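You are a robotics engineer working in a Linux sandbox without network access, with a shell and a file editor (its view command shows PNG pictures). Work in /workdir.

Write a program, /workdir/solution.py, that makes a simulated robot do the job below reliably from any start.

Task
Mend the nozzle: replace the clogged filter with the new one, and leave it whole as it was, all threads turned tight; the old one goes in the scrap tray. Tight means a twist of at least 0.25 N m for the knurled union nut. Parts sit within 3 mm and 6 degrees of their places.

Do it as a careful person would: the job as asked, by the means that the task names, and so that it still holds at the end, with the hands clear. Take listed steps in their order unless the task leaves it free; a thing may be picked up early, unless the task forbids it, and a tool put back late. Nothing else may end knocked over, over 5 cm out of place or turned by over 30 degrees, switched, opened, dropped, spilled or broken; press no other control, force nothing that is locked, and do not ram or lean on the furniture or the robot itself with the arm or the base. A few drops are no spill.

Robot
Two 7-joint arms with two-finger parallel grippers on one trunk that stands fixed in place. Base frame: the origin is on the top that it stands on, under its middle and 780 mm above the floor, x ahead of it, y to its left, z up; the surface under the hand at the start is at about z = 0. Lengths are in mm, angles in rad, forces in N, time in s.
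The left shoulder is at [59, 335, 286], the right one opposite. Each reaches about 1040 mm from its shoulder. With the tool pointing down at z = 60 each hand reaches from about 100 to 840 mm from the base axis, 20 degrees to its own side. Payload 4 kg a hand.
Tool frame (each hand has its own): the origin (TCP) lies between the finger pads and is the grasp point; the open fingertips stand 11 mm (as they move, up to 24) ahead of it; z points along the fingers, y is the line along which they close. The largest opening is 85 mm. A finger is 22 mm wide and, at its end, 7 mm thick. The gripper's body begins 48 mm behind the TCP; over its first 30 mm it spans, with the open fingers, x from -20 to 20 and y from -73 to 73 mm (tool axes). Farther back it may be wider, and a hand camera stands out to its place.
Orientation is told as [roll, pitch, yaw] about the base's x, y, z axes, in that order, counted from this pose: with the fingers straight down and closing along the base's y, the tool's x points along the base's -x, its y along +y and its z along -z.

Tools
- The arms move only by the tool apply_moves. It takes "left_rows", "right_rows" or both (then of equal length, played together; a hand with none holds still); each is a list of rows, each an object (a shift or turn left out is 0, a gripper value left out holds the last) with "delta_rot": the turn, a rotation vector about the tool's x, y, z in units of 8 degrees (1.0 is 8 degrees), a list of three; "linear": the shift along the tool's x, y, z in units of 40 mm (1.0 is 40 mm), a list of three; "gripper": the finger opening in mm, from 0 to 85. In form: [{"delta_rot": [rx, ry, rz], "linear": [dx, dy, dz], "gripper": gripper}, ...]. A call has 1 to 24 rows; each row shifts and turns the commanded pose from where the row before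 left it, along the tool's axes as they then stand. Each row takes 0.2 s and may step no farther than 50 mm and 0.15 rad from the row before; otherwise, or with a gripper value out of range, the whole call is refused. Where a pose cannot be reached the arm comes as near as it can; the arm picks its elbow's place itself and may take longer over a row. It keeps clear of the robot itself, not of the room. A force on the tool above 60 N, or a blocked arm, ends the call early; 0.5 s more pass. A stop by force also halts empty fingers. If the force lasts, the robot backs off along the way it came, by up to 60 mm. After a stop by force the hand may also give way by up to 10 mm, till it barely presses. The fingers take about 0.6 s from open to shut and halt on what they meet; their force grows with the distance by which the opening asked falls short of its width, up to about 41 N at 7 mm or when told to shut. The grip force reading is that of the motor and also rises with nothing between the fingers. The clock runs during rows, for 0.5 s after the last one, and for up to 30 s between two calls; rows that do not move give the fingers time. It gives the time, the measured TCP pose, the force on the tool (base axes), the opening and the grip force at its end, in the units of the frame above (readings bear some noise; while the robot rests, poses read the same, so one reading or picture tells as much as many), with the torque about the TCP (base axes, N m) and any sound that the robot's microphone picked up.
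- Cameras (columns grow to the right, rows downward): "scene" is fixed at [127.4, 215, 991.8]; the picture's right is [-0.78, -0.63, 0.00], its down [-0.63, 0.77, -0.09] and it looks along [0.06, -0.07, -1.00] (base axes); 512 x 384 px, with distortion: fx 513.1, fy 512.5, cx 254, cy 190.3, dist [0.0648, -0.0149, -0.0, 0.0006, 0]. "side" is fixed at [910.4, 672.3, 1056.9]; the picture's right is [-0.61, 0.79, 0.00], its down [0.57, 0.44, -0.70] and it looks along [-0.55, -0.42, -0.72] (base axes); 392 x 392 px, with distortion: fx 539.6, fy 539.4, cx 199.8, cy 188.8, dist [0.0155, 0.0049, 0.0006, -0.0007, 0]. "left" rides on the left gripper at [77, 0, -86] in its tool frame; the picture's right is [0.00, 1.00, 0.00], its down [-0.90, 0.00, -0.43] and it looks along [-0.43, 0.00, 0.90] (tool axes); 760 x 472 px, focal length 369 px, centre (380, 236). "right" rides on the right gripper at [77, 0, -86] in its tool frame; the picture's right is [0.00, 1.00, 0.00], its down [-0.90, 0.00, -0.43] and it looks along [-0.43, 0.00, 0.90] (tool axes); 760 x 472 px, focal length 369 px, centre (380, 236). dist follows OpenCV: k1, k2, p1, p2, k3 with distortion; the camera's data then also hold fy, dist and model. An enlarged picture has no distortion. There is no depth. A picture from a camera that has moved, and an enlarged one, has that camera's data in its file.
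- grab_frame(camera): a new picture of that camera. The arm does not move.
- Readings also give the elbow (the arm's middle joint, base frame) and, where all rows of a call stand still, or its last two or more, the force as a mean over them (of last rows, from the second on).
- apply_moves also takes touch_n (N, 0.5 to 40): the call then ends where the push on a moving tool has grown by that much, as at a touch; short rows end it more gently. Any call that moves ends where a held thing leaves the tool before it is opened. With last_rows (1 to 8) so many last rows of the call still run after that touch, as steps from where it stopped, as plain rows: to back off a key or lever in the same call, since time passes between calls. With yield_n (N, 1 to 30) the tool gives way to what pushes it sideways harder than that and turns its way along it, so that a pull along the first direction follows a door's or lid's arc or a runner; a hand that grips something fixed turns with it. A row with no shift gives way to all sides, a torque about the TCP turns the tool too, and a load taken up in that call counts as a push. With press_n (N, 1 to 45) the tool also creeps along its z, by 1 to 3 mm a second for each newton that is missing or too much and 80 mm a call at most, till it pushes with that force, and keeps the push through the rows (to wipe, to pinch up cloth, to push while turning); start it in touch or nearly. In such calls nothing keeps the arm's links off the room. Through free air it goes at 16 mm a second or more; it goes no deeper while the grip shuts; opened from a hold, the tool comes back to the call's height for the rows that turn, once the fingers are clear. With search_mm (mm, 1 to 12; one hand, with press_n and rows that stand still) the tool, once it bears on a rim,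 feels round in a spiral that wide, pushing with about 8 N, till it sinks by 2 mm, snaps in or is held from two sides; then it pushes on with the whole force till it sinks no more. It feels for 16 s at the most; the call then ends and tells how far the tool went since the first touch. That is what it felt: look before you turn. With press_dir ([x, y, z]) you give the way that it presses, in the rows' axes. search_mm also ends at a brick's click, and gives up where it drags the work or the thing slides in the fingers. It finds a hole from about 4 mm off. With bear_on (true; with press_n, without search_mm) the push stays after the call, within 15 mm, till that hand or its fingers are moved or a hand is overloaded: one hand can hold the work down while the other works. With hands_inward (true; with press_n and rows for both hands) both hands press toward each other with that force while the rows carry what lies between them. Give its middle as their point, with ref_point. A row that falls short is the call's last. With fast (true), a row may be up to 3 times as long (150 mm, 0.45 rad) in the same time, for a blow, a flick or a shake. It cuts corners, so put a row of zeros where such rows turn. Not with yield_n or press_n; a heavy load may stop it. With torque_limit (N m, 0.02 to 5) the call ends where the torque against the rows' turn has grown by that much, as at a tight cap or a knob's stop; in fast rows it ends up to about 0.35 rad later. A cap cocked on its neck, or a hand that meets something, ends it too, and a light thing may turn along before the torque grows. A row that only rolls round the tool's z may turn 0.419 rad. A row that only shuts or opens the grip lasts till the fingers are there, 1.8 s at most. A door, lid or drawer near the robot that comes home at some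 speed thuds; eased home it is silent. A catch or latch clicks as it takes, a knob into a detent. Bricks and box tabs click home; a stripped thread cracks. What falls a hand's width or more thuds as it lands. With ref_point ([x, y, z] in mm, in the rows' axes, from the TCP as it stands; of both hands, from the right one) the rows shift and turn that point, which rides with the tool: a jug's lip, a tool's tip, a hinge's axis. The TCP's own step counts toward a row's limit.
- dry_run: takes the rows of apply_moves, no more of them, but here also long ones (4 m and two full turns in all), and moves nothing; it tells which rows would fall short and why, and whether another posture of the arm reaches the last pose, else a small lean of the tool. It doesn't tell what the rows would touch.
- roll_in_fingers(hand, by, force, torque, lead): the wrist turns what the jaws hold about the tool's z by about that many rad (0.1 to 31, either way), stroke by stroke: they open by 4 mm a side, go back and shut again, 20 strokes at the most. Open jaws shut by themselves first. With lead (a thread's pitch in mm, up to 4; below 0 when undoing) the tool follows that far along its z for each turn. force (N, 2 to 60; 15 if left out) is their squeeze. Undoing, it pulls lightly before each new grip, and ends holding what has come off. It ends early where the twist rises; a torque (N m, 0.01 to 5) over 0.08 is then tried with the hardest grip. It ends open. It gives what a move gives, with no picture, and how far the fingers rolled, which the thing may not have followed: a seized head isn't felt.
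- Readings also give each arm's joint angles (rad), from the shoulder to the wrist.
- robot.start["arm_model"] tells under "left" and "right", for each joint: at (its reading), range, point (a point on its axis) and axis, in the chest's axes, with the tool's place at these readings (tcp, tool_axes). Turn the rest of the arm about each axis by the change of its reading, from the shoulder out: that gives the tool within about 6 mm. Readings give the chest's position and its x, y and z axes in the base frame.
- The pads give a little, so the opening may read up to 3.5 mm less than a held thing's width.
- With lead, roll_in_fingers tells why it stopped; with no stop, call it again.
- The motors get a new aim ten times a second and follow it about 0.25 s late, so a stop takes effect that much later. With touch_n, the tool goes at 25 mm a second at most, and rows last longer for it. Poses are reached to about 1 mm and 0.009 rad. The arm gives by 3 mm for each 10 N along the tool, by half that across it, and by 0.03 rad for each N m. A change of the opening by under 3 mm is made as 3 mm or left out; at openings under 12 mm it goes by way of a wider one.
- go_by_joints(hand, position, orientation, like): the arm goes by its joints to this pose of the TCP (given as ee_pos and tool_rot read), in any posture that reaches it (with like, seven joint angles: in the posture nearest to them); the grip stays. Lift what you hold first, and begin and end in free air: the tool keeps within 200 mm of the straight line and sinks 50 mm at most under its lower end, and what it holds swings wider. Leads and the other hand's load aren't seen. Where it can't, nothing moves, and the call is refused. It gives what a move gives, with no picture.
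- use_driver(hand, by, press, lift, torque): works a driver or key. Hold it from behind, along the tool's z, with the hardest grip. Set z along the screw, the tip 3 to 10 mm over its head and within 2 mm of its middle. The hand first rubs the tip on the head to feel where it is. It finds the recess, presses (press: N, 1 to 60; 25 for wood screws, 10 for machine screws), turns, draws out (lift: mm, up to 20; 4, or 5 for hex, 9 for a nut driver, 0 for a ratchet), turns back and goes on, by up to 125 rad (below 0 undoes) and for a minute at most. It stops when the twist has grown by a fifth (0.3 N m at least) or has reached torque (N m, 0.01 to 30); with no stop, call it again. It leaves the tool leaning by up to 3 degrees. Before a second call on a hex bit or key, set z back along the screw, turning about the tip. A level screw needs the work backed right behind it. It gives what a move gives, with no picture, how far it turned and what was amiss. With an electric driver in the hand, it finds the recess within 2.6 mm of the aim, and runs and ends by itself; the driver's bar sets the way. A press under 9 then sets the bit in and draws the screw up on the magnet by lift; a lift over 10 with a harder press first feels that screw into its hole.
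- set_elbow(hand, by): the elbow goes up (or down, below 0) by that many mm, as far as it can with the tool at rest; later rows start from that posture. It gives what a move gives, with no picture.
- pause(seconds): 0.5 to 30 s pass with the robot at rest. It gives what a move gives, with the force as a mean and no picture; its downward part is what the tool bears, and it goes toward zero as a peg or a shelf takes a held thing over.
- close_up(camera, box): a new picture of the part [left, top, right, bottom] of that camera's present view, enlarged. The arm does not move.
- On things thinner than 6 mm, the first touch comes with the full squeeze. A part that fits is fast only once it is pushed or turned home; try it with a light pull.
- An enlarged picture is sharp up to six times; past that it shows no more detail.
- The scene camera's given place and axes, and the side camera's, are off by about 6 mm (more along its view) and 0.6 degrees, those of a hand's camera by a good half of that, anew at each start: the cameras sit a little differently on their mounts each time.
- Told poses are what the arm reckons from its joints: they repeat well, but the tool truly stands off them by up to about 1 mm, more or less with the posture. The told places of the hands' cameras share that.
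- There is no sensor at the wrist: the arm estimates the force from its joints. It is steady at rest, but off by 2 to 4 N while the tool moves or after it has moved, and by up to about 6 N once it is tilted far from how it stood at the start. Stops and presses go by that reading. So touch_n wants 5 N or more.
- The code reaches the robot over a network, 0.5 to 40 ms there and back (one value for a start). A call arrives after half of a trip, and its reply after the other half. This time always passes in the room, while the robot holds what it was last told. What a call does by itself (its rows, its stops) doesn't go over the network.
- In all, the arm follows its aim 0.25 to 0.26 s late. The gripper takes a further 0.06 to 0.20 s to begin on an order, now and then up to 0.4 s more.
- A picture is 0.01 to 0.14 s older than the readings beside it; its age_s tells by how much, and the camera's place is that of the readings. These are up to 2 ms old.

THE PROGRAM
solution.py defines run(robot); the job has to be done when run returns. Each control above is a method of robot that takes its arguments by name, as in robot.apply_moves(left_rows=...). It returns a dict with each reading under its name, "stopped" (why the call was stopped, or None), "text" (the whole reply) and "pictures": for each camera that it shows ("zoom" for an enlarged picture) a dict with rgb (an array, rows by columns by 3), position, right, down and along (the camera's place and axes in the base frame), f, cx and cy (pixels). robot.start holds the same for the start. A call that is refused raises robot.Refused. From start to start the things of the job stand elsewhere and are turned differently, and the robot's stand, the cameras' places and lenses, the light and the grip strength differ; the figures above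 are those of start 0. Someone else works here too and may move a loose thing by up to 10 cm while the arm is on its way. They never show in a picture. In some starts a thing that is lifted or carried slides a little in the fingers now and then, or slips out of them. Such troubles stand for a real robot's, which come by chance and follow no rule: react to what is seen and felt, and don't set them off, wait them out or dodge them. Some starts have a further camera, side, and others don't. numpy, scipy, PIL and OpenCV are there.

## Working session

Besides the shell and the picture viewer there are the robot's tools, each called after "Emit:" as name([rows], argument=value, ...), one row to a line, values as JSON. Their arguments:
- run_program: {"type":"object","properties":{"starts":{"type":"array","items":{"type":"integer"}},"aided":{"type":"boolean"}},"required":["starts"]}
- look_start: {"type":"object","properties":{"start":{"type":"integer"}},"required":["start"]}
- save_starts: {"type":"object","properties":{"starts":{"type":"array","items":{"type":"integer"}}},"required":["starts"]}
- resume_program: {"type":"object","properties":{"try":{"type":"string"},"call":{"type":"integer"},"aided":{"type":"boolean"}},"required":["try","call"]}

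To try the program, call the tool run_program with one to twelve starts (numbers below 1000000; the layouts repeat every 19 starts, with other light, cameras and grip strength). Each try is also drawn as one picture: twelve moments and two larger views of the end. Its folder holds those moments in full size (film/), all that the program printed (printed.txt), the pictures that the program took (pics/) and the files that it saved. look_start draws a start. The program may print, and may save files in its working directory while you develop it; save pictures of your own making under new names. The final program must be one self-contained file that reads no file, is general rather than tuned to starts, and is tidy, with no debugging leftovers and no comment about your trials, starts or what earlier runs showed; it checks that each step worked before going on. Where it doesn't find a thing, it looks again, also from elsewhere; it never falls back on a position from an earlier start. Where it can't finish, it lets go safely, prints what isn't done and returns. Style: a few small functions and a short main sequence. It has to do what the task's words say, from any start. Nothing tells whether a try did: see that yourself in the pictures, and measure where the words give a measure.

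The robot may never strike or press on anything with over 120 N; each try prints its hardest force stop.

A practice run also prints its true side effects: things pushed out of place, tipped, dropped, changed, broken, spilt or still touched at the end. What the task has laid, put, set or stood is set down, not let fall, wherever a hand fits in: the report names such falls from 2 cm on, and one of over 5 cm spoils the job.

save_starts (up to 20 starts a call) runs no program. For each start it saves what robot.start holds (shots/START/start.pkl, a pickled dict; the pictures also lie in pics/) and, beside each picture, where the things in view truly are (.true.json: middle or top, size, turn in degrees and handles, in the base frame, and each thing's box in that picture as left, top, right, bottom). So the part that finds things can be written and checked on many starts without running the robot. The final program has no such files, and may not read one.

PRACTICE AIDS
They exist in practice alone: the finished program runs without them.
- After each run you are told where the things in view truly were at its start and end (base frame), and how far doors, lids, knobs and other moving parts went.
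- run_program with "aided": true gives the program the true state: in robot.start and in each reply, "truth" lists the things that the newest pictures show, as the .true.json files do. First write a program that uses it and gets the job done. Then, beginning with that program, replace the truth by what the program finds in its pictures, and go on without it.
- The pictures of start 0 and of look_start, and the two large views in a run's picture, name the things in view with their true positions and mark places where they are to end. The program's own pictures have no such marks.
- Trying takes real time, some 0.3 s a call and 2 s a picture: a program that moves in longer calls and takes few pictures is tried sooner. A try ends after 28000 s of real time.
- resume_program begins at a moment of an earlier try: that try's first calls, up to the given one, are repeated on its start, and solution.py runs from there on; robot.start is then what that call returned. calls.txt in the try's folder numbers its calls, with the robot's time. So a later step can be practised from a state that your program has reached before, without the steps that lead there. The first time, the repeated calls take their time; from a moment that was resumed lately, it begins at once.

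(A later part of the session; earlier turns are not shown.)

Emit:
run_program(starts=[4,5,6,7,9,16], aided=true)

```text
start 4: the program ran to its end; ended at 199 s after 147 calls; force stops 0; side effects: none; picture: runs/012_start4/film.png
truly, at the start (base frame, mm): nozzle holder middle [193.0, 190.0, 32.0], turned -133.0 degrees; new filter middle [215.0, 355.0, 27.0], turned -81.0 degrees; nozzle tip middle [193.0, 190.0, 93.0], turned -133.0 degrees; knurled union nut middle [193.0, 190.0, 65.0], turned -133.0 degrees; scrap tray top [335.0, 286.0, 4.0], turned 86.0 degrees; first left bristle tips middle [483.0, -31.0, 148.0], slid to -0.0 (shut 0.0, open 28.0); first near bristle tips middle [464.0, -56.0, 147.0], slid to -0.0 (shut 0.0, open 28.0); second near bristle tips middle [464.0, -88.0, 147.0], slid to -0.0 (shut 0.0, open 28.0); second left bristle tips middle [517.0, -35.0, 148.0], slid to -0.0 (shut 0.0, open 28.0); first left bristle tuft middle [483.0, -31.0, 116.0], turned to 0.0 degrees (shut 0.0, open 50.0); first near bristle tuft middle [464.0, -56.0, 115.0], turned to 0.0 degrees (shut 0.0, open 50.0); second near bristle tuft middle [464.0, -88.0, 115.0], turned to -0.0 degrees (shut 0.0, open 50.0); second left bristle tuft middle [517.0, -35.0, 116.0], turned to 0.0 degrees (shut 0.0, open 50.0); first far bristle tips middle [546.0, -50.0, 148.0], slid to -0.0 (shut 0.0, open 28.0); second far bristle tips middle [552.0, -81.0, 148.0], slid to -0.0 (shut 0.0, open 28.0); first far bristle tuft middle [546.0, -50.0, 115.0], turned to -0.0 degrees (shut 0.0, open 50.0)
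truly, at the end (base frame, mm): nozzle holder middle [193.0, 190.0, 32.0], turned -133.0 degrees; new filter middle [215.0, 355.0, 27.0], turned -81.0 degrees; nozzle tip middle [256.0, 93.0, 29.0], turned -133.0 degrees; knurled union nut middle [256.0, 93.0, 11.0], turned 136.0 degrees; clogged filter middle [194.0, 200.0, 87.0], turned -141.0 degrees; scrap tray top [335.0, 286.0, 4.0], turned 86.0 degrees; air hose middle [439.0, -383.0, 82.0]; finished component middle [401.0, -357.0, 27.0], turned -90.0 degrees; finished component middle [444.0, -357.0, 27.0], turned -91.0 degrees; finished component middle [401.0, -324.0, 27.0], turned -91.0 degrees; finished component middle [358.0, -291.0, 27.0], turned -88.0 degrees; finished component middle [444.0, -291.0, 27.0], turned -88.0 degrees; reject bin middle [360.0, 590.0, 30.0], turned -90.0 degrees; upper front blister tray middle [336.0, -291.0, 26.0], turned -90.0 degrees; finished component middle [401.0, -258.0, 27.0], turned -89.0 degrees; air hose middle [537.0, -412.0, 34.0]
truly, parts that move: first left bristle tips slides from 0 (shut) to 28 (open) mm: -0 at the start, -0 to -0 on the way, -0 at the end; first near bristle tips slides from 0 (shut) to 28 (open) mm: -0 at the start, -0 to -0 on the way, -0 at the end; second near bristle tips slides from 0 (shut) to 28 (open) mm: -0 at the start, -0 to -0 on the way, -0 at the end; second left bristle tips slides from 0 (shut) to 28 (open) mm: -0 at the start, -0 to -0 on the way, -0 at the end; first left bristle tuft turns from 0 (shut) to 50 (open) degrees: 0 at the start, 0 to 0 on the way, 0 at the end; first near bristle tuft turns from 0 (shut) to 50 (open) degrees: 0 at the start, 0 to 0 on the way, 0 at the end; second near bristle tuft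 turns from 0 (shut) to 50 (open) degrees: -0 at the start, -0 to -0 on the way, -0 at the end; second left bristle tuft turns from 0 (shut) to 50 (open) degrees: 0 at the start, 0 to 0 on the way, 0 at the end
The clogged filter slipped out of the fingers; trying again.
The clogged filter was not in the nozzle holder; trying again.
The clogged filter was not where it had been; trying again.
The clogged filter was not where it had been; trying again.
The clogged filter was not where it had been; trying again.
The clogged filter was not where it had been; trying again.
The fingers did not get hold of the clogged filter; trying again.
The fingers did not get hold of the clogged filter; trying again.
Stopped: it went wrong too often. Not done: put the clogged filter in the scrap tray; put in the new filter; put the tip back; tighten the union nut.

start 5: the program ran to its end; ended at 259 s after 187 calls; force stops 0; side effects: none; picture: runs/012_start5/film.png
truly, at the start (base frame, mm): nozzle holder middle [242.0, 254.0, 32.0], turned -39.0 degrees; new filter middle [211.0, 400.0, 27.0], turned -68.0 degrees; nozzle tip middle [242.0, 254.0, 93.0], turned -39.0 degrees; knurled union nut middle [242.0, 254.0, 65.0], turned -39.0 degrees; scrap tray top [347.0, 408.0, 4.0], turned -83.0 degrees; second near bristle tips middle [464.0, 12.0, 147.0], slid to -0.0 (shut 0.0, open 28.0); first near bristle tips middle [464.0, 44.0, 147.0], slid to -0.0 (shut 0.0, open 28.0); near nipper jaw middle [507.0, 18.0, 171.0], turned to 7.0 degrees (shut 0.0, open 7.0); far nipper jaw middle [517.0, 18.0, 171.0], turned to 7.0 degrees (shut 0.0, open 7.0); first left bristle tips middle [483.0, 69.0, 148.0], slid to -0.0 (shut 0.0, open 28.0); second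 near bristle tuft middle [464.0, 12.0, 115.0], turned to -0.0 degrees (shut 0.0, open 50.0); first near bristle tuft middle [464.0, 44.0, 115.0], turned to 0.0 degrees (shut 0.0, open 50.0); second left bristle tips middle [517.0, 65.0, 148.0], slid to -0.0 (shut 0.0, open 28.0); first left bristle tuft middle [483.0, 69.0, 116.0], turned to 0.0 degrees (shut 0.0, open 50.0); first far bristle tips middle [546.0, 50.0, 148.0], slid to -0.0 (shut 0.0, open 28.0); second far bristle tips middle [552.0, 19.0, 148.0], slid to -0.0 (shut 0.0, open 28.0)
truly, at the end (base frame, mm): nozzle holder middle [241.0, 254.0, 32.0], turned -39.0 degrees; new filter middle [73.0, 310.0, 8.0], turned 32.0 degrees; nozzle tip middle [184.0, 152.0, 29.0], turned -24.0 degrees; knurled union nut middle [183.0, 152.0, 11.0], turned -130.0 degrees; clogged filter middle [346.0, 408.0, 27.0], turned -9.0 degrees; scrap tray top [347.0, 408.0, 4.0], turned -83.0 degrees; filter stand middle [211.0, 400.0, 7.0], turned -68.0 degrees; orange tray middle [347.0, 408.0, 14.0], turned -83.0 degrees; good bin middle [360.0, 560.0, 30.0], turned -88.0 degrees; reject bin middle [360.0, 690.0, 30.0], turned -90.0 degrees; raw component middle [468.0, 287.0, 7.0], turned -83.0 degrees; parts scale tare button middle [514.0, 595.0, 19.0], slid to -0.0 (shut 0.0, open 2.0); ink pad middle [510.0, 445.0, 8.0], turned -90.0 degrees; raw component middle [468.0, 235.0, 7.0], turned -89.0 degrees; raw component middle [520.0, 287.0, 7.0], turned -87.0 degrees; raw component middle [468.0, 183.0, 7.0], turned -83.0 degrees
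truly, parts that move: second near bristle tips slides from 0 (shut) to 28 (open) mm: -0 at the start, -0 to -0 on the way, -0 at the end; first near bristle tips slides from 0 (shut) to 28 (open) mm: -0 at the start, -0 to -0 on the way, -0 at the end; near nipper jaw turns from 0 (shut) to 7 (open) degrees: 7 at the start, 7 to 7 on the way, 7 at the end; far nipper jaw turns from 0 (shut) to 7 (open) degrees: 7 at the start, 7 to 7 on the way, 7 at the end; first left bristle tips slides from 0 (shut) to 28 (open) mm: -0 at the start, -0 to -0 on the way, -0 at the end; second near bristle tuft turns from 0 (shut) to 50 (open) degrees: -0 at the start, -0 to -0 on the way, -0 at the end; first near bristle tuft turns from 0 (shut) to 50 (open) degrees: 0 at the start, 0 to 0 on the way, 0 at the end; second left bristle tips slides from 0 (shut) to 28 (open) mm: -0 at the start, -0 to -0 on the way, -0 at the end
The clogged filter slipped out of the fingers; trying again.
The new filter slipped out of the fingers; trying again.
The right hand did not get to [229. 239. 375.]; trying again.
The right hand did not get to [229. 239. 375.]; trying again.
The right hand did not get to [229. 239. 375.]; trying again.
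The right hand did not get to [229. 239. 375.]; trying again.
The right hand did not get to [229. 239. 375.]; trying again.
The right hand did not get to [229. 239. 375.]; trying again.
The right hand did not get to [229. 239. 375.]; trying again.
Stopped: it went wrong too often. Not done: put in the new filter; put the tip back; tighten the union nut.
The hands may not be clear: the right hand did not get to [ 396. -381.  300.].

start 6: the program ran to its end; ended at 191 s after 113 calls; force stops 0; side effects: none; picture: runs/012_start6/film.png
truly, at the start (base frame, mm): nozzle holder middle [257.0, 264.0, 32.0], turned -78.0 degrees; new filter middle [183.0, 550.0, 27.0], turned -100.0 degrees; nozzle tip middle [257.0, 264.0, 93.0], turned -78.0 degrees; knurled union nut middle [257.0, 264.0, 65.0], turned -78.0 degrees; scrap tray top [310.0, 520.0, 4.0], turned -73.0 degrees; near nipper jaw middle [457.0, 118.0, 171.0], turned to 7.0 degrees (shut 0.0, open 7.0); far nipper jaw middle [467.0, 118.0, 171.0], turned to 7.0 degrees (shut 0.0, open 7.0); second near bristle tips middle [414.0, 112.0, 147.0], slid to -0.0 (shut 0.0, open 28.0); first near bristle tips middle [414.0, 144.0, 147.0], slid to -0.0 (shut 0.0, open 28.0); first left bristle tips middle [433.0, 169.0, 148.0], slid to -0.0 (shut 0.0, open 28.0); second near bristle tuft middle [414.0, 112.0, 115.0], turned to -0.0 degrees (shut 0.0, open 50.0); second far bristle tips middle [502.0, 119.0, 148.0], slid to -0.0 (shut 0.0, open 28.0); second left bristle tips middle [467.0, 165.0, 148.0], slid to -0.0 (shut 0.0, open 28.0); first near bristle tuft middle [414.0, 144.0, 115.0], turned to 0.0 degrees (shut 0.0, open 50.0); first far bristle tips middle [496.0, 150.0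, 148.0], slid to -0.0 (shut 0.0, open 28.0); first left bristle tuft middle [433.0, 169.0, 116.0], turned to 0.0 degrees (shut 0.0, open 50.0)
truly, at the end (base frame, mm): nozzle holder middle [257.0, 264.0, 32.0], turned -78.0 degrees; new filter middle [183.0, 550.0, 27.0], turned -100.0 degrees; nozzle tip middle [292.0, 140.0, 29.0], turned -94.0 degrees; knurled union nut middle [291.0, 140.0, 11.0], turned -167.0 degrees; clogged filter middle [249.0, 260.0, 87.0], turned -82.0 degrees; scrap tray top [310.0, 520.0, 4.0], turned -73.0 degrees; pressure knob middle [300.0, -480.0, 112.0], turned to 200.0 degrees (shut 0.0, open 280.0); good bin middle [310.0, 660.0, 30.0], turned -88.0 degrees; air hose middle [389.0, -183.0, 82.0]; orange tray middle [310.0, 520.0, 14.0], turned -73.0 degrees; filter stand middle [183.0, 550.0, 7.0], turned -100.0 degrees; air valve middle [300.0, -603.0, 100.0], turned to 90.0 degrees (shut 0.0, open 90.0); terminal block middle [424.0, -264.0, 7.0], turned -72.0 degrees; terminal block middle [406.0, -244.0, 7.0], turned -82.0 degrees; air hose middle [487.0, -212.0, 34.0]; reject bin middle [310.0, 790.0, 30.0], turned -90.0 degrees
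truly, parts that move: near nipper jaw turns from 0 (shut) to 7 (open) degrees: 7 at the start, 7 to 7 on the way, 7 at the end; far nipper jaw turns from 0 (shut) to 7 (open) degrees: 7 at the start, 7 to 7 on the way, 7 at the end; second near bristle tips slides from 0 (shut) to 28 (open) mm: -0 at the start, -0 to -0 on the way, -0 at the end; first near bristle tips slides from 0 (shut) to 28 (open) mm: -0 at the start, -0 to -0 on the way, -0 at the end; first left bristle tips slides from 0 (shut) to 28 (open) mm: -0 at the start, -0 to -0 on the way, -0 at the end; second near bristle tuft turns from 0 (shut) to 50 (open) degrees: -0 at the start, -0 to -0 on the way, -0 at the end; second far bristle tips slides from 0 (shut) to 28 (open) mm: -0 at the start, -0 to -0 on the way, -0 at the end; second left bristle tips slides from 0 (shut) to 28 (open) mm: -0 at the start, -0 to -0 on the way, -0 at the end
The clogged filter slipped out of the fingers; trying again.
The clogged filter was not in the nozzle holder; trying again.
Stopped: no hand can bring the clogged filter to the scrap tray. Not done: put the clogged filter in the scrap tray; put in the new filter; put the tip back; tighten the union nut.

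start 7: the program ran to its end; ended at 313 s after 215 calls; force stops 0; side effects: none; picture: runs/012_start7/film.png
truly, at the start (base frame, mm): nozzle holder middle [234.0, 23.0, 32.0], turned -158.0 degrees; new filter middle [246.0, 237.0, 27.0], turned -106.0 degrees; nozzle tip middle [234.0, 23.0, 93.0], turned -158.0 degrees; knurled union nut middle [234.0, 23.0, 65.0], turned -158.0 degrees; scrap tray top [353.0, 178.0, 4.0], turned -77.0 degrees; first left bristle tips middle [483.0, -131.0, 148.0], slid to -0.0 (shut 0.0, open 28.0); first near bristle tips middle [464.0, -156.0, 147.0], slid to -0.0 (shut 0.0, open 28.0); second left bristle tips middle [517.0, -135.0, 148.0], slid to -0.0 (shut 0.0, open 28.0); first left bristle tuft middle [483.0, -131.0, 116.0], turned to 0.0 degrees (shut 0.0, open 50.0); second near bristle tips middle [464.0, -188.0, 147.0], slid to -0.0 (shut 0.0, open 28.0); first near bristle tuft middle [464.0, -156.0, 115.0], turned to 0.0 degrees (shut 0.0, open 50.0); near nipper jaw middle [507.0, -182.0, 171.0], turned to 7.0 degrees (shut 0.0, open 7.0); second left bristle tuft middle [517.0, -135.0, 116.0], turned to 0.0 degrees (shut 0.0, open 50.0); second near bristle tuft middle [464.0, -188.0, 115.0], turned to -0.0 degrees (shut 0.0, open 50.0); first far bristle tips middle [546.0, -150.0, 148.0], slid to -0.0 (shut 0.0, open 28.0); first far bristle tuft middle [546.0, -150.0, 115.0], turned to -0.0 degrees (shut 0.0, open 50.0)
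truly, at the end (base frame, mm): nozzle holder middle [234.0, 23.0, 32.0], turned -158.0 degrees; new filter middle [234.0, 23.0, 71.0], turned -129.0 degrees; nozzle tip middle [319.0, -57.0, 18.0], turned -159.0 degrees; knurled union nut middle [315.0, -49.0, 24.0], turned -116.0 degrees; clogged filter middle [356.0, 179.0, 27.0], turned -105.0 degrees; scrap tray top [353.0, 178.0, 4.0], turned -77.0 degrees; air hose middle [439.0, -483.0, 82.0]; second near bristle tips middle [464.0, -188.0, 147.0], slid to -0.0 (shut 0.0, open 28.0); near nipper jaw middle [507.0, -182.0, 171.0], turned to 7.0 degrees (shut 0.0, open 7.0); far nipper jaw middle [517.0, -182.0, 171.0], turned to 7.0 degrees (shut 0.0, open 7.0); second near bristle tuft middle [464.0, -188.0, 115.0], turned to -0.0 degrees (shut 0.0, open 50.0); finished component middle [401.0, -358.0, 27.0], turned -89.0 degrees; finished component middle [358.0, -391.0, 27.0], turned -88.0 degrees; first near bristle tips middle [464.0, -156.0, 147.0], slid to -0.0 (shut 0.0, open 28.0); finished component middle [401.0, -424.0, 27.0], turned -91.0 degrees; finished component middle [444.0, -391.0, 27.0], turned -88.0 degrees
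truly, parts that move: first left bristle tips slides from 0 (shut) to 28 (open) mm: -0 at the start, -0 to -0 on the way, -0 at the end; first near bristle tips slides from 0 (shut) to 28 (open) mm: -0 at the start, -0 to -0 on the way, -0 at the end; second left bristle tips slides from 0 (shut) to 28 (open) mm: -0 at the start, -0 to -0 on the way, -0 at the end; first left bristle tuft turns from 0 (shut) to 50 (open) degrees: 0 at the start, 0 to 0 on the way, 0 at the end; second near bristle tips slides from 0 (shut) to 28 (open) mm: -0 at the start, -0 to -0 on the way, -0 at the end; first near bristle tuft turns from 0 (shut) to 50 (open) degrees: 0 at the start, 0 to 0 on the way, 0 at the end; near nipper jaw turns from 0 (shut) to 7 (open) degrees: 7 at the start, 7 to 7 on the way, 7 at the end; second left bristle tuft turns from 0 (shut) to 50 (open) degrees: 0 at the start, 0 to 0 on the way, 0 at the end
The clogged filter slipped out of the fingers; trying again.
The new filter slipped out of the fingers; trying again.
The new filter was not in the filter stand; trying again.
The nozzle tip slipped out of the fingers; trying again.
The nozzle tip was not where it had been; trying again.
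Stopped: no hand can bring the nozzle tip to the nozzle holder. Not done: put the tip back; tighten the union nut.

start 9: the program ran to its end; ended at 173 s after 110 calls; force stops 0; side effects: nz old was dropped, not set down; picture: runs/012_start9/film.png
truly, at the start (base frame, mm): nozzle holder middle [158.0, 19.0, 32.0], turned -151.0 degrees; new filter middle [242.0, 191.0, 27.0], turned -87.0 degrees; nozzle tip middle [158.0, 19.0, 93.0], turned -151.0 degrees; knurled union nut middle [158.0, 19.0, 65.0], turned -151.0 degrees; scrap tray top [357.0, 164.0, 4.0], turned 77.0 degrees; first left bristle tips middle [483.0, -131.0, 148.0], slid to -0.0 (shut 0.0, open 28.0); first near bristle tips middle [464.0, -156.0, 147.0], slid to -0.0 (shut 0.0, open 28.0); second left bristle tips middle [517.0, -135.0, 148.0], slid to -0.0 (shut 0.0, open 28.0); near nipper jaw middle [507.0, -182.0, 171.0], turned to 7.0 degrees (shut 0.0, open 7.0); second near bristle tips middle [464.0, -188.0, 147.0], slid to -0.0 (shut 0.0, open 28.0); far nipper jaw middle [517.0, -182.0, 171.0], turned to 7.0 degrees (shut 0.0, open 7.0); first left bristle tuft middle [483.0, -131.0, 116.0], turned to 0.0 degrees (shut 0.0, open 50.0); first near bristle tuft middle [464.0, -156.0, 115.0], turned to 0.0 degrees (shut 0.0, open 50.0); first far bristle tips middle [546.0, -150.0, 148.0], slid to -0.0 (shut 0.0, open 28.0); second left bristle tuft middle [517.0, -135.0, 116.0], turned to 0.0 degrees (shut 0.0, open 50.0); second near bristle tuft middle [464.0, -188.0, 115.0], turned to -0.0 degrees (shut 0.0, open 50.0)
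truly, at the end (base frame, mm): nozzle holder middle [158.0, 19.0, 32.0], turned -151.0 degrees; new filter middle [242.0, 191.0, 27.0], turned -87.0 degrees; nozzle tip middle [244.0, -65.0, 29.0], turned -106.0 degrees; knurled union nut middle [244.0, -65.0, 11.0], turned 154.0 degrees; clogged filter middle [258.0, -33.0, 8.0], turned 94.0 degrees; scrap tray top [357.0, 164.0, 4.0], turned 77.0 degrees; air hose middle [439.0, -483.0, 82.0]; finished component middle [401.0, -358.0, 27.0], turned -89.0 degrees; finished component middle [358.0, -391.0, 27.0], turned -88.0 degrees; finished component middle [401.0, -424.0, 27.0], turned -91.0 degrees; finished component middle [444.0, -391.0, 27.0], turned -88.0 degrees; finished component middle [444.0, -358.0, 27.0], turned -89.0 degrees; first near bristle tips middle [464.0, -156.0, 147.0], slid to -0.0 (shut 0.0, open 28.0); finished component middle [401.0, -325.0, 27.0], turned -90.0 degrees; finished component middle [358.0, -325.0, 27.0], turned -89.0 degrees; finished component middle [444.0, -325.0, 27.0], turned -90.0 degrees
truly, parts that move: first left bristle tips slides from 0 (shut) to 28 (open) mm: -0 at the start, -0 to -0 on the way, -0 at the end; first near bristle tips slides from 0 (shut) to 28 (open) mm: -0 at the start, -0 to -0 on the way, -0 at the end; second left bristle tips slides from 0 (shut) to 28 (open) mm: -0 at the start, -0 to -0 on the way, -0 at the end; near nipper jaw turns from 0 (shut) to 7 (open) degrees: 7 at the start, 7 to 7 on the way, 7 at the end; second near bristle tips slides from 0 (shut) to 28 (open) mm: -0 at the start, -0 to -0 on the way, -0 at the end; far nipper jaw turns from 0 (shut) to 7 (open) degrees: 7 at the start, 7 to 7 on the way, 7 at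 the end; first left bristle tuft turns from 0 (shut) to 50 (open) degrees: 0 at the start, 0 to 0 on the way, 0 at the end; first near bristle tuft turns from 0 (shut) to 50 (open) degrees: 0 at the start, 0 to 0 on the way, 0 at the end
The clogged filter slipped out of the fingers; trying again.
The clogged filter was not in the nozzle holder; trying again.
Stopped: no hand can bring the clogged filter to the scrap tray. Not done: put the clogged filter in the scrap tray; put in the new filter; put the tip back; tighten the union nut.

start 16: the program ran to its end; ended at 178 s after 110 calls; force stops 0; side effects: nz old was dropped, not set down; picture: runs/012_start16/film.png
truly, at the start (base frame, mm): nozzle holder middle [311.0, 33.0, 32.0], turned -76.0 degrees; new filter middle [202.0, 180.0, 27.0], turned -88.0 degrees; nozzle tip middle [311.0, 33.0, 93.0], turned -76.0 degrees; knurled union nut middle [311.0, 33.0, 65.0], turned -76.0 degrees; scrap tray top [293.0, 177.0, 4.0], turned -89.0 degrees; first left bristle tips middle [433.0, -181.0, 148.0], slid to -0.0 (shut 0.0, open 28.0); first near bristle tips middle [414.0, -206.0, 147.0], slid to -0.0 (shut 0.0, open 28.0); second left bristle tips middle [467.0, -185.0, 148.0], slid to -0.0 (shut 0.0, open 28.0); near nipper jaw middle [457.0, -232.0, 171.0], turned to 7.0 degrees (shut 0.0, open 7.0); first left bristle tuft middle [433.0, -181.0, 116.0], turned to 0.0 degrees (shut 0.0, open 50.0); far nipper jaw middle [467.0, -232.0, 171.0], turned to 7.0 degrees (shut 0.0, open 7.0); second near bristle tips middle [414.0, -238.0, 147.0], slid to -0.0 (shut 0.0, open 28.0); first far bristle tips middle [496.0, -200.0, 148.0], slid to -0.0 (shut 0.0, open 28.0);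 first near bristle tuft middle [414.0, -206.0, 115.0], turned to 0.0 degrees (shut 0.0, open 50.0); second left bristle tuft middle [467.0, -185.0, 116.0], turned to 0.0 degrees (shut 0.0, open 50.0); second near bristle tuft middle [414.0, -238.0, 115.0], turned to -0.0 degrees (shut 0.0, open 50.0)
truly, at the end (base frame, mm): nozzle holder middle [310.0, 33.0, 32.0], turned -75.0 degrees; new filter middle [202.0, 180.0, 27.0], turned -88.0 degrees; nozzle tip middle [196.0, 19.0, 29.0], turned -136.0 degrees; knurled union nut middle [196.0, 20.0, 11.0], turned 161.0 degrees; clogged filter middle [208.0, 50.0, 8.0], turned -109.0 degrees; scrap tray top [298.0, 200.0, 4.0], turned -98.0 degrees; near nipper jaw middle [457.0, -232.0, 171.0], turned to 7.0 degrees (shut 0.0, open 7.0); far nipper jaw middle [467.0, -232.0, 171.0], turned to 7.0 degrees (shut 0.0, open 7.0); second near bristle tips middle [414.0, -238.0, 147.0], slid to -0.0 (shut 0.0, open 28.0); first near bristle tips middle [414.0, -206.0, 147.0], slid to -0.0 (shut 0.0, open 28.0); second near bristle tuft middle [414.0, -238.0, 115.0], turned to -0.0 degrees (shut 0.0, open 50.0); second far bristle tips middle [502.0, -231.0, 148.0], slid to -0.0 (shut 0.0, open 28.0); first left bristle tips middle [433.0, -181.0, 148.0], slid to -0.0 (shut 0.0, open 28.0); first near bristle tuft middle [414.0, -206.0, 115.0], turned to 0.0 degrees (shut 0.0, open 50.0); first far bristle tips middle [496.0, -200.0, 148.0], slid to -0.0 (shut 0.0, open 28.0); second left bristle tips middle [467.0, -185.0, 148.0], slid to -0.0 (shut 0.0, open 28.0)
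truly, parts that move: first left bristle tips slides from 0 (shut) to 28 (open) mm: -0 at the start, -0 to -0 on the way, -0 at the end; first near bristle tips slides from 0 (shut) to 28 (open) mm: -0 at the start, -0 to -0 on the way, -0 at the end; second left bristle tips slides from 0 (shut) to 28 (open) mm: -0 at the start, -0 to -0 on the way, -0 at the end; near nipper jaw turns from 0 (shut) to 7 (open) degrees: 7 at the start, 7 to 7 on the way, 7 at the end; first left bristle tuft turns from 0 (shut) to 50 (open) degrees: 0 at the start, 0 to 0 on the way, 0 at the end; far nipper jaw turns from 0 (shut) to 7 (open) degrees: 7 at the start, 7 to 7 on the way, 7 at the end; second near bristle tips slides from 0 (shut) to 28 (open) mm: -0 at the start, -0 to -0 on the way, -0 at the end; first far bristle tips slides from 0 (shut) to 28 (open) mm: -0 at the start, -0 to -0 on the way, -0 at the end
The clogged filter slipped out of the fingers; trying again.
The clogged filter was not in the nozzle holder; trying again.
Stopped: no hand can bring the clogged filter to the scrap tray. Not done: put the clogged filter in the scrap tray; put in the new filter; put the tip back; tighten the union nut.
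```

```bash
cd /workdir && ls src dev runs | head -80 && wc -l src/*.py && cat src/a_geometry.py src/b_vision.py
```

```text
dev:
aided.py
base.py
drop.py
e1.py
e2.py
e3.py
e4.py
e5.py
e6.py
e7.py
ed.py
engine.py
inhand.py
ls.py
mont.py
motion.py
mounts.pkl
shapes.py
show.py
showpk.py
summ.py
vt.py

runs:
002_start0
003_start0
004_start0
005_start0
006_start0
007_start0
008_start14
008_start17
009_start17
010_start1
010_start10
010_start12
010_start13
010_start14
010_start2
010_start3
010_start8
011_start0
011_start11
011_start15
011_start8
012_start16
012_start4
012_start5
012_start6
012_start7
012_start9

src:
a_geometry.py
b_vision.py
c_hand.py
d_bench.py
e_job.py
z_dev.py
  111 src/a_geometry.py
  225 src/b_vision.py
  153 src/c_hand.py
  166 src/d_bench.py
  370 src/e_job.py
   56 src/z_dev.py
 1081 total
"""Replace the clogged filter of a nozzle that stands in its holder.

Things are found by laying their shapes over the pictures of the hands' cameras, and are looked at
again before each grasp and after each step. Lengths are in mm, angles in rad, and poses are 4 x 4
matrices in the base frame.
"""
import re

import cv2
import numpy as np
from scipy import ndimage
from scipy.optimize import least_squares
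from scipy.spatial.transform import Rotation

UP = np.array([0.0, 0.0, 1.0])


class Failed(Exception):
    """The step cannot be done."""


    """Something is not as expected, and the step has to begin anew."""


# ---------------------------------------------------------------- geometry

def wrap(angle):
    return (angle + np.pi) % (2 * np.pi) - np.pi


def along(bearing):
    return np.array([np.cos(bearing), np.sin(bearing), 0.0])


def bearing_of(vector):
    return np.arctan2(vector[1], vector[0])


def at_height(point, z):
    return np.array([point[0], point[1], z], float)


def apart(a, b):
    """The level distance between points."""
    return np.linalg.norm((a - b)[..., :2], axis=-1)


def turned(vector):
    return cv2.Rodrigues(np.array(vector, float))[0]


def frame(pos=(0, 0, 0), axes=np.eye(3)):
    pose = np.eye(4)
    pose[:3, :3], pose[:3, 3] = axes, pos
    return pose


def origin(pose):
    return pose[:3, 3]


def placed(pose, points):
    return points @ pose[:3, :3].T + origin(pose)


def local(pose, points):
    return (points - origin(pose)) @ pose[:3, :3]


def raised(pose, by):
    return frame(by * UP) @ pose


def nudged(pose, change, axes=np.eye(3)):
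    """The pose shifted along, and turned about, these axes."""
    return frame(origin(pose) + axes @ change[:3], turned(axes @ change[3:]) @ pose[:3, :3])


def yawed(pose, angles):
    return [nudged(pose, [0, 0, 0, 0, 0, angle]) for angle in angles]


def grid(reach, pitch, first=(1, 0, 0), second=(0, 1, 0)):
    steps = np.arange(-reach, reach + 0.01, pitch)
    return np.array([a * np.array(first) + b * np.array(second) for a in steps for b in steps])


def tool_axes(heading, lean):
    """Tool axes with the camera towards `heading` and the wrist leaning by the level vector `lean`."""
    return turned([-lean[1], lean[0], 0]) @ turned(heading * UP) @ np.diag([1.0, -1.0, -1.0])


def tilted(heading, tilt):
    """Tool axes whose closing line stays level, so that the pads fit an upright part."""
    return tool_axes(heading, tilt * along(heading))


def heading_and_lean(pose):
    lean = slope_of(-pose[:3, 2]) * along(bearing_of(-pose[:3, 2]))
    return bearing_of(turned([lean[1], -lean[0], 0]) @ pose[:3, 0]), lean


def slope_of(direction):
    """The angle between a direction and the vertical."""
    return np.arccos(np.clip(direction[2], -1, 1))


def fingertip(opening):
    """How far the fingertips stand ahead of the TCP."""
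    return np.interp(opening, [0, 16, 24, 46, 60, 85], [24, 23.6, 23.2, 20.7, 18, 11])


# ---------------------------------------------------------------- seeing

def segment(a, b):
    """Points along a straight edge, each with the edge's direction."""
    length = np.linalg.norm(b - a)
    return [(a + (b - a) * s / length, (b - a) / length) for s in np.arange(1.0, length - 0.5, 1.5)]


class Block:
    """A box that stands square to its thing's axes."""

    def __init__(self, length, width, bottom, top, at=(0, 0)):
        self.half = np.array([length, width, top - bottom]) / 2
        self.centre = at_height(at, (bottom + top) / 2)

    def contains(self, points):
        return (np.abs(points - self.centre) < self.half - 0.1).all(-1)

    def edges(self, eye):
        corners = np.array(list(np.ndindex(2, 2, 2))) * 2 - 1
        return [edge for a in corners for b in corners if (b >= a).all() and (b - a).sum() == 2
                for edge in segment(self.centre + a * self.half, self.centre + b * self.half)]


class Lathe:
    """A round body, given by the (radius, height) corners of its profile; one corner makes a ring."""

    def __init__(self, *corners, at=(0, 0), base=0):
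        self.corners, self.foot = corners, at_height(at, base)

    def contains(self, points):
        x, y, z = np.moveaxis(points - self.foot, -1, 0)
        radii, heights = np.transpose(self.corners)
        return np.hypot(x, y) < np.interp(z, heights, radii, left=0, right=0) - 0.1

    def edges(self, eye):
        eye = eye - self.foot
        found = [(self.foot + r * along(b) + z * UP, along(b + np.pi / 2))
                 for r, z in self.corners for b in np.arange(0, 2 * np.pi, min(0.4, 1.5 / r))]
        for (r0, z0), (r1, z1) in zip(self.corners, self.corners[1:]):
            graze = (r0 + (r1 - r0) / (z1 - z0) * (eye[2] - z0)) / np.hypot(*eye[:2])
            for side in (-1, 1) if abs(graze) < 1 else ():
                out = along(bearing_of(eye) + side * np.arccos(graze))
                found += segment(self.foot + r0 * out + z0 * UP, self.foot + r1 * out + z1 * UP)
        return found


def sample(image, pixels):
    flat = pixels.reshape(-1, pixels.shape[-2], 2).astype(np.float32)
    values = cv2.remap(image, flat, None, cv2.INTER_LINEAR, borderMode=cv2.BORDER_REPLICATE)
    return values.reshape(*pixels.shape[:-1], -1)


class View:
    """A picture of a hand's camera, and the means to lay a shape (a list of solids) over it."""

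    def __init__(self, picture, tool, mount, opening):
        self.camera, self.tool, self.opening = tool @ mount, tool, opening
        self.focal, self.centre = picture['f'], np.array([picture['cx'], picture['cy']]) - 0.5
        self.rgb = picture['rgb'].astype(np.float32)
        self.size = np.array(self.rgb.shape[1::-1])

    def pixels(self, points):
        seen = local(self.camera, points)
        return self.centre + self.focal * seen[..., :2] / np.maximum(seen[..., 2:], 1)

    def scale(self, point):
        """Pixels for each mm at this point."""
        return self.focal / max(local(self.camera, point)[2], 50)

    def tones(self, blur):
        """Brightness and two hues, all logarithmic, so that their differences hold in any light."""
        red, green, blue = np.log(cv2.GaussianBlur(self.rgb, (0, 0), blur) + 15).transpose(2, 0, 1)
        return np.dstack([(red + green + blue) / 3, 1.5 * (red - blue), red + blue - 2 * green])

    def shows(self, points, shape=(), pose=np.eye(4)):
        """Which points lie in the picture, hidden neither by the shape nor by the fingers."""
        rays = origin(self.camera) - points
        steps = np.r_[0.6, 1.5, np.arange(3, 150, 2.5)][:, None, None] * rays / np.linalg.norm(rays, axis=1)[:, None]
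        x, y, z = np.moveaxis(local(self.tool, origin(self.camera) - steps), -1, 0)
        back, gap = fingertip(self.opening) + 2 - z, abs(y) - self.opening / 2
        hidden = (abs(x) < 13 + 0.12 * back) & (back > 0) & (gap > -1) & (gap < 12 + 0.7 * back)
        in_front = local(pose, points + steps)
        for solid in shape:
            hidden |= solid.contains(in_front)
        pixels = self.pixels(points)
        return ~hidden.any(0) & (pixels > 4).all(1) & (pixels < self.size - 5).all(1)

    def outline(self, shape, pose):
        """The edge points of a shape that this view shows, and their directions, in the shape's frame."""
        eye = local(pose, origin(self.camera))
        edges = np.array([edge for solid in shape for edge in solid.edges(eye)])
        return edges[self.shows(placed(pose, edges[:, 0]), shape, pose)].transpose(1, 0, 2)

    def traced(self, outline, pose):
        """The outline's pixels, and the unit normals across it."""
        pixels = self.pixels(placed(pose, outline[0]))
        run_on = self.pixels(placed(pose, outline[0] + 0.1 * outline[1])) - pixels
        return pixels, run_on[:, ::-1] * [-1, 1] / (np.linalg.norm(run_on, axis=1)[:, None] + 1e-9)

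    def search(self, shape, poses, shifts):
        """The pose, among these under each of these shifts, whose outline lies best on the picture's edges."""
        pitch = np.linalg.norm(shifts[1] - shifts[0]) * self.scale(origin(poses[0]))
        blur = max(0.8, 0.25 * pitch)
        dy, dx = np.gradient(self.tones(blur) * blur, axis=(0, 1))
        xx, xy, yy = (dx * dx).sum(2), (dx * dy).sum(2), (dy * dy).sum(2)
        field = np.dstack([xx - yy, 2 * xy]) / (xx + yy + 0.03 ** 2)[..., None]
        field = cv2.GaussianBlur(field, (0, 0), max(0.6, 0.35 * pitch))
        best, top = poses[0], -1
        for pose in poses:
            outline = self.outline(shape, pose)[:, ::2]
            if outline.shape[1] > 8:
                nx, ny = self.traced(outline, pose)[1].T
                met = sample(field, self.pixels(placed(pose, outline[0]) + shifts[:, None]))
                scores = (met[..., 0] * (nx * nx - ny * ny) + met[..., 1] * 2 * nx * ny).mean(1)
                if scores.max() > top:
                    best, top = frame(shifts[scores.argmax()]) @ pose, scores.max()
        return best

    def fit(self, shape, start, slack, axes=np.eye(3)):
        """Draw the shape onto the picture's edges; gives its pose and the share of its outline that was met.

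        `slack` holds the shifts along, and the turns about, `axes` that the first pose may be off by.
        """
        slack, change, pose = np.array(slack) + 1e-6, np.zeros(6), start
        scale = self.scale(origin(start))
        grain = max(0.8, 0.25 * scale)
        tones = self.tones(grain)
        for spreads in ((2.5, 1.8, 1.2), (0.8, 0.6, 0.5), (0.5,)):
            outline = self.outline(shape, pose)
            if outline.shape[1] < 25:
                return pose, 0.0
            for spread in spreads:
                pixels, normals = self.traced(outline, pose)
                offsets, clear = nearest_edges(tones, pixels, normals, max(spread * scale, 0.7), grain)
                tried = [self.traced(outline, nudged(start, change + step, axes))[0] for step in np.eye(6) * 1e-4]
                slopes = ((tried - pixels) * normals).sum(2) * 1e4
                weighed = slopes * clear / (0.8 * scale) ** 2
                change += np.linalg.solve(weighed @ slopes.T + np.diag(slack ** -2),
                                          weighed @ offsets - change / slack ** 2)
                pose = nudged(start, change, axes)
        return pose, float(clear.mean())


def nearest_edges(tones, pixels, normals, spread, grain):
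    """How far across an outline, in pixels, the likeliest edge lies at each point, and how clear it is."""
    offsets = np.arange(-3 * spread - 2 * grain, 3 * spread + 2 * grain, grain / 3)
    lines = pixels[:, None] + offsets[:, None] * normals[:, None]
    beside = grain * normals[:, None, ::-1] * [-1, 1]
    profiles = sum(sample(tones, lines + k * beside) for k in (-1.5, 0, 1.5)) / 3
    slope = np.linalg.norm(profiles[:, 6:] - profiles[:, :-6], axis=2)
    before, here, after = slope[:, :-2], slope[:, 1:-1], slope[:, 2:]
    summits = offsets[4:-4] + grain / 6 * (after - before) / np.maximum(2 * here - before - after, 1e-6)
    clear = np.where((here >= before) & (here > after), here ** 2 / (here ** 2 + 0.06 ** 2), 0)
    clear *= np.exp(-0.5 * (offsets[4:-4] / spread) ** 2)
    best = np.arange(len(pixels)), clear.argmax(1)
    return np.where(clear[best] > 0, summits[best], 0), clear[best]


class Chart:
    """The strip of bench in front of the robot, as one view shows it from above."""
    PITCH = 4.0
    CELLS = np.moveaxis(np.mgrid[40:500:PITCH, -340:840:PITCH, 0:1][..., 0], 0, -1)

    def __init__(self, view):
        self.view, self.tones = view, view.tones(1.2)
        self.shown = np.array([view.shows(row) for row in self.CELLS])
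        self.table = np.median(sample(self.tones, view.pixels(self.CELLS))[self.shown], axis=0)
        bare = (abs(self.layer(0) + [0.1, 0, 0]) < [0.55, 0.2, 0.12]).all(2) & self.shown
        bare = np.pad(ndimage.median_filter(bare, 3), 1)
        self.room = ndimage.distance_transform_edt(bare, self.PITCH)[1:-1, 1:-1]

    def layer(self, height):
        """How the tones at this height differ from the table's."""
        return sample(self.tones, self.view.pixels(self.CELLS + height * UP)) - self.table

    def room_at(self, point):
        """How far round this point the table is bare."""
        cell = np.clip((point - self.CELLS[0, 0])[:2] / self.PITCH, 0, np.array(self.room.shape) - 1)
        return self.room[tuple(cell.round().astype(int))]

    def patches(self, tone, size, height):
        """Poses of an oblong patch of this tone, the likeliest first."""
        like = (abs(self.layer(height) - tone) < [0.6, 0.12 + 0.25 * abs(tone[1]), 0.25]).all(2)
        like = np.where(self.shown, like, 0.6)
        yaws, scores = np.arange(0, np.pi, 0.15), []
        for pose in yawed(frame(), yaws):
            outside = (abs(local(pose, grid(25 * self.PITCH, self.PITCH)))[:, :2] - np.divide(size, 2)).max(1)
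            within, around = outside < 0, (outside > 2) & (outside < 16)
            scores.append(cv2.filter2D(like, -1, (within / within.sum() - around / around.sum()).reshape(51, 51)))
        yaw = yaws[np.argmax(scores, axis=0)]
        return [frame(self.CELLS[at], turned(yaw[at] * UP)) for at in peaks(np.max(scores, axis=0), size[0] // 3, 0.35)]

    def changes(self, earlier):
        """Places that look different than on an earlier chart."""
        changed = (np.linalg.norm(self.layer(12) - earlier.layer(12), axis=2) > 0.25) & self.shown & earlier.shown
        return [self.CELLS[at] + 12 * UP for at in peaks(ndimage.gaussian_filter(1.0 * changed, 2), 11, 0.4)]


def peaks(score, width, least):
    """The indices of a map's peaks, the highest first."""
    found = np.argwhere((score == ndimage.maximum_filter(score, width)) & (score > least))
    return sorted(map(tuple, found), key=lambda at: -score[at])


def mount_error(views, poses):
    """How a camera sits off its told place, from what several views make of one thing on the table.

    Gives the correction, the thing's true pose, and the largest disagreement that is left.
    """
    corners = np.array(list(np.ndindex(2, 2, 2))) * [80, 60, 80] - [40, 30, -16]
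    seen = [local(view.camera, placed(pose, corners)) for view, pose in zip(views, poses)]

    def unpacked(x):
        return nudged(np.eye(4), x[:6]), frame(at_height(x[6:8], 0), turned(x[8] * UP))

    def misfit(x):
        error, thing = unpacked(x)
        gaps = [local(view.camera @ error, placed(thing, corners)) - s for view, s in zip(views, seen)]
        return np.r_[np.ravel(np.array(gaps) * [1, 1, 0.5]), x[:6] / [3, 3, 4, 0.005, 0.005, 0.005]]

    solved = least_squares(misfit, np.r_[np.zeros(6), poses[0][:2, 3], bearing_of(poses[0][:3, 0])])
    return *unpacked(solved.x), np.abs(solved.fun[:-6]).max()
```

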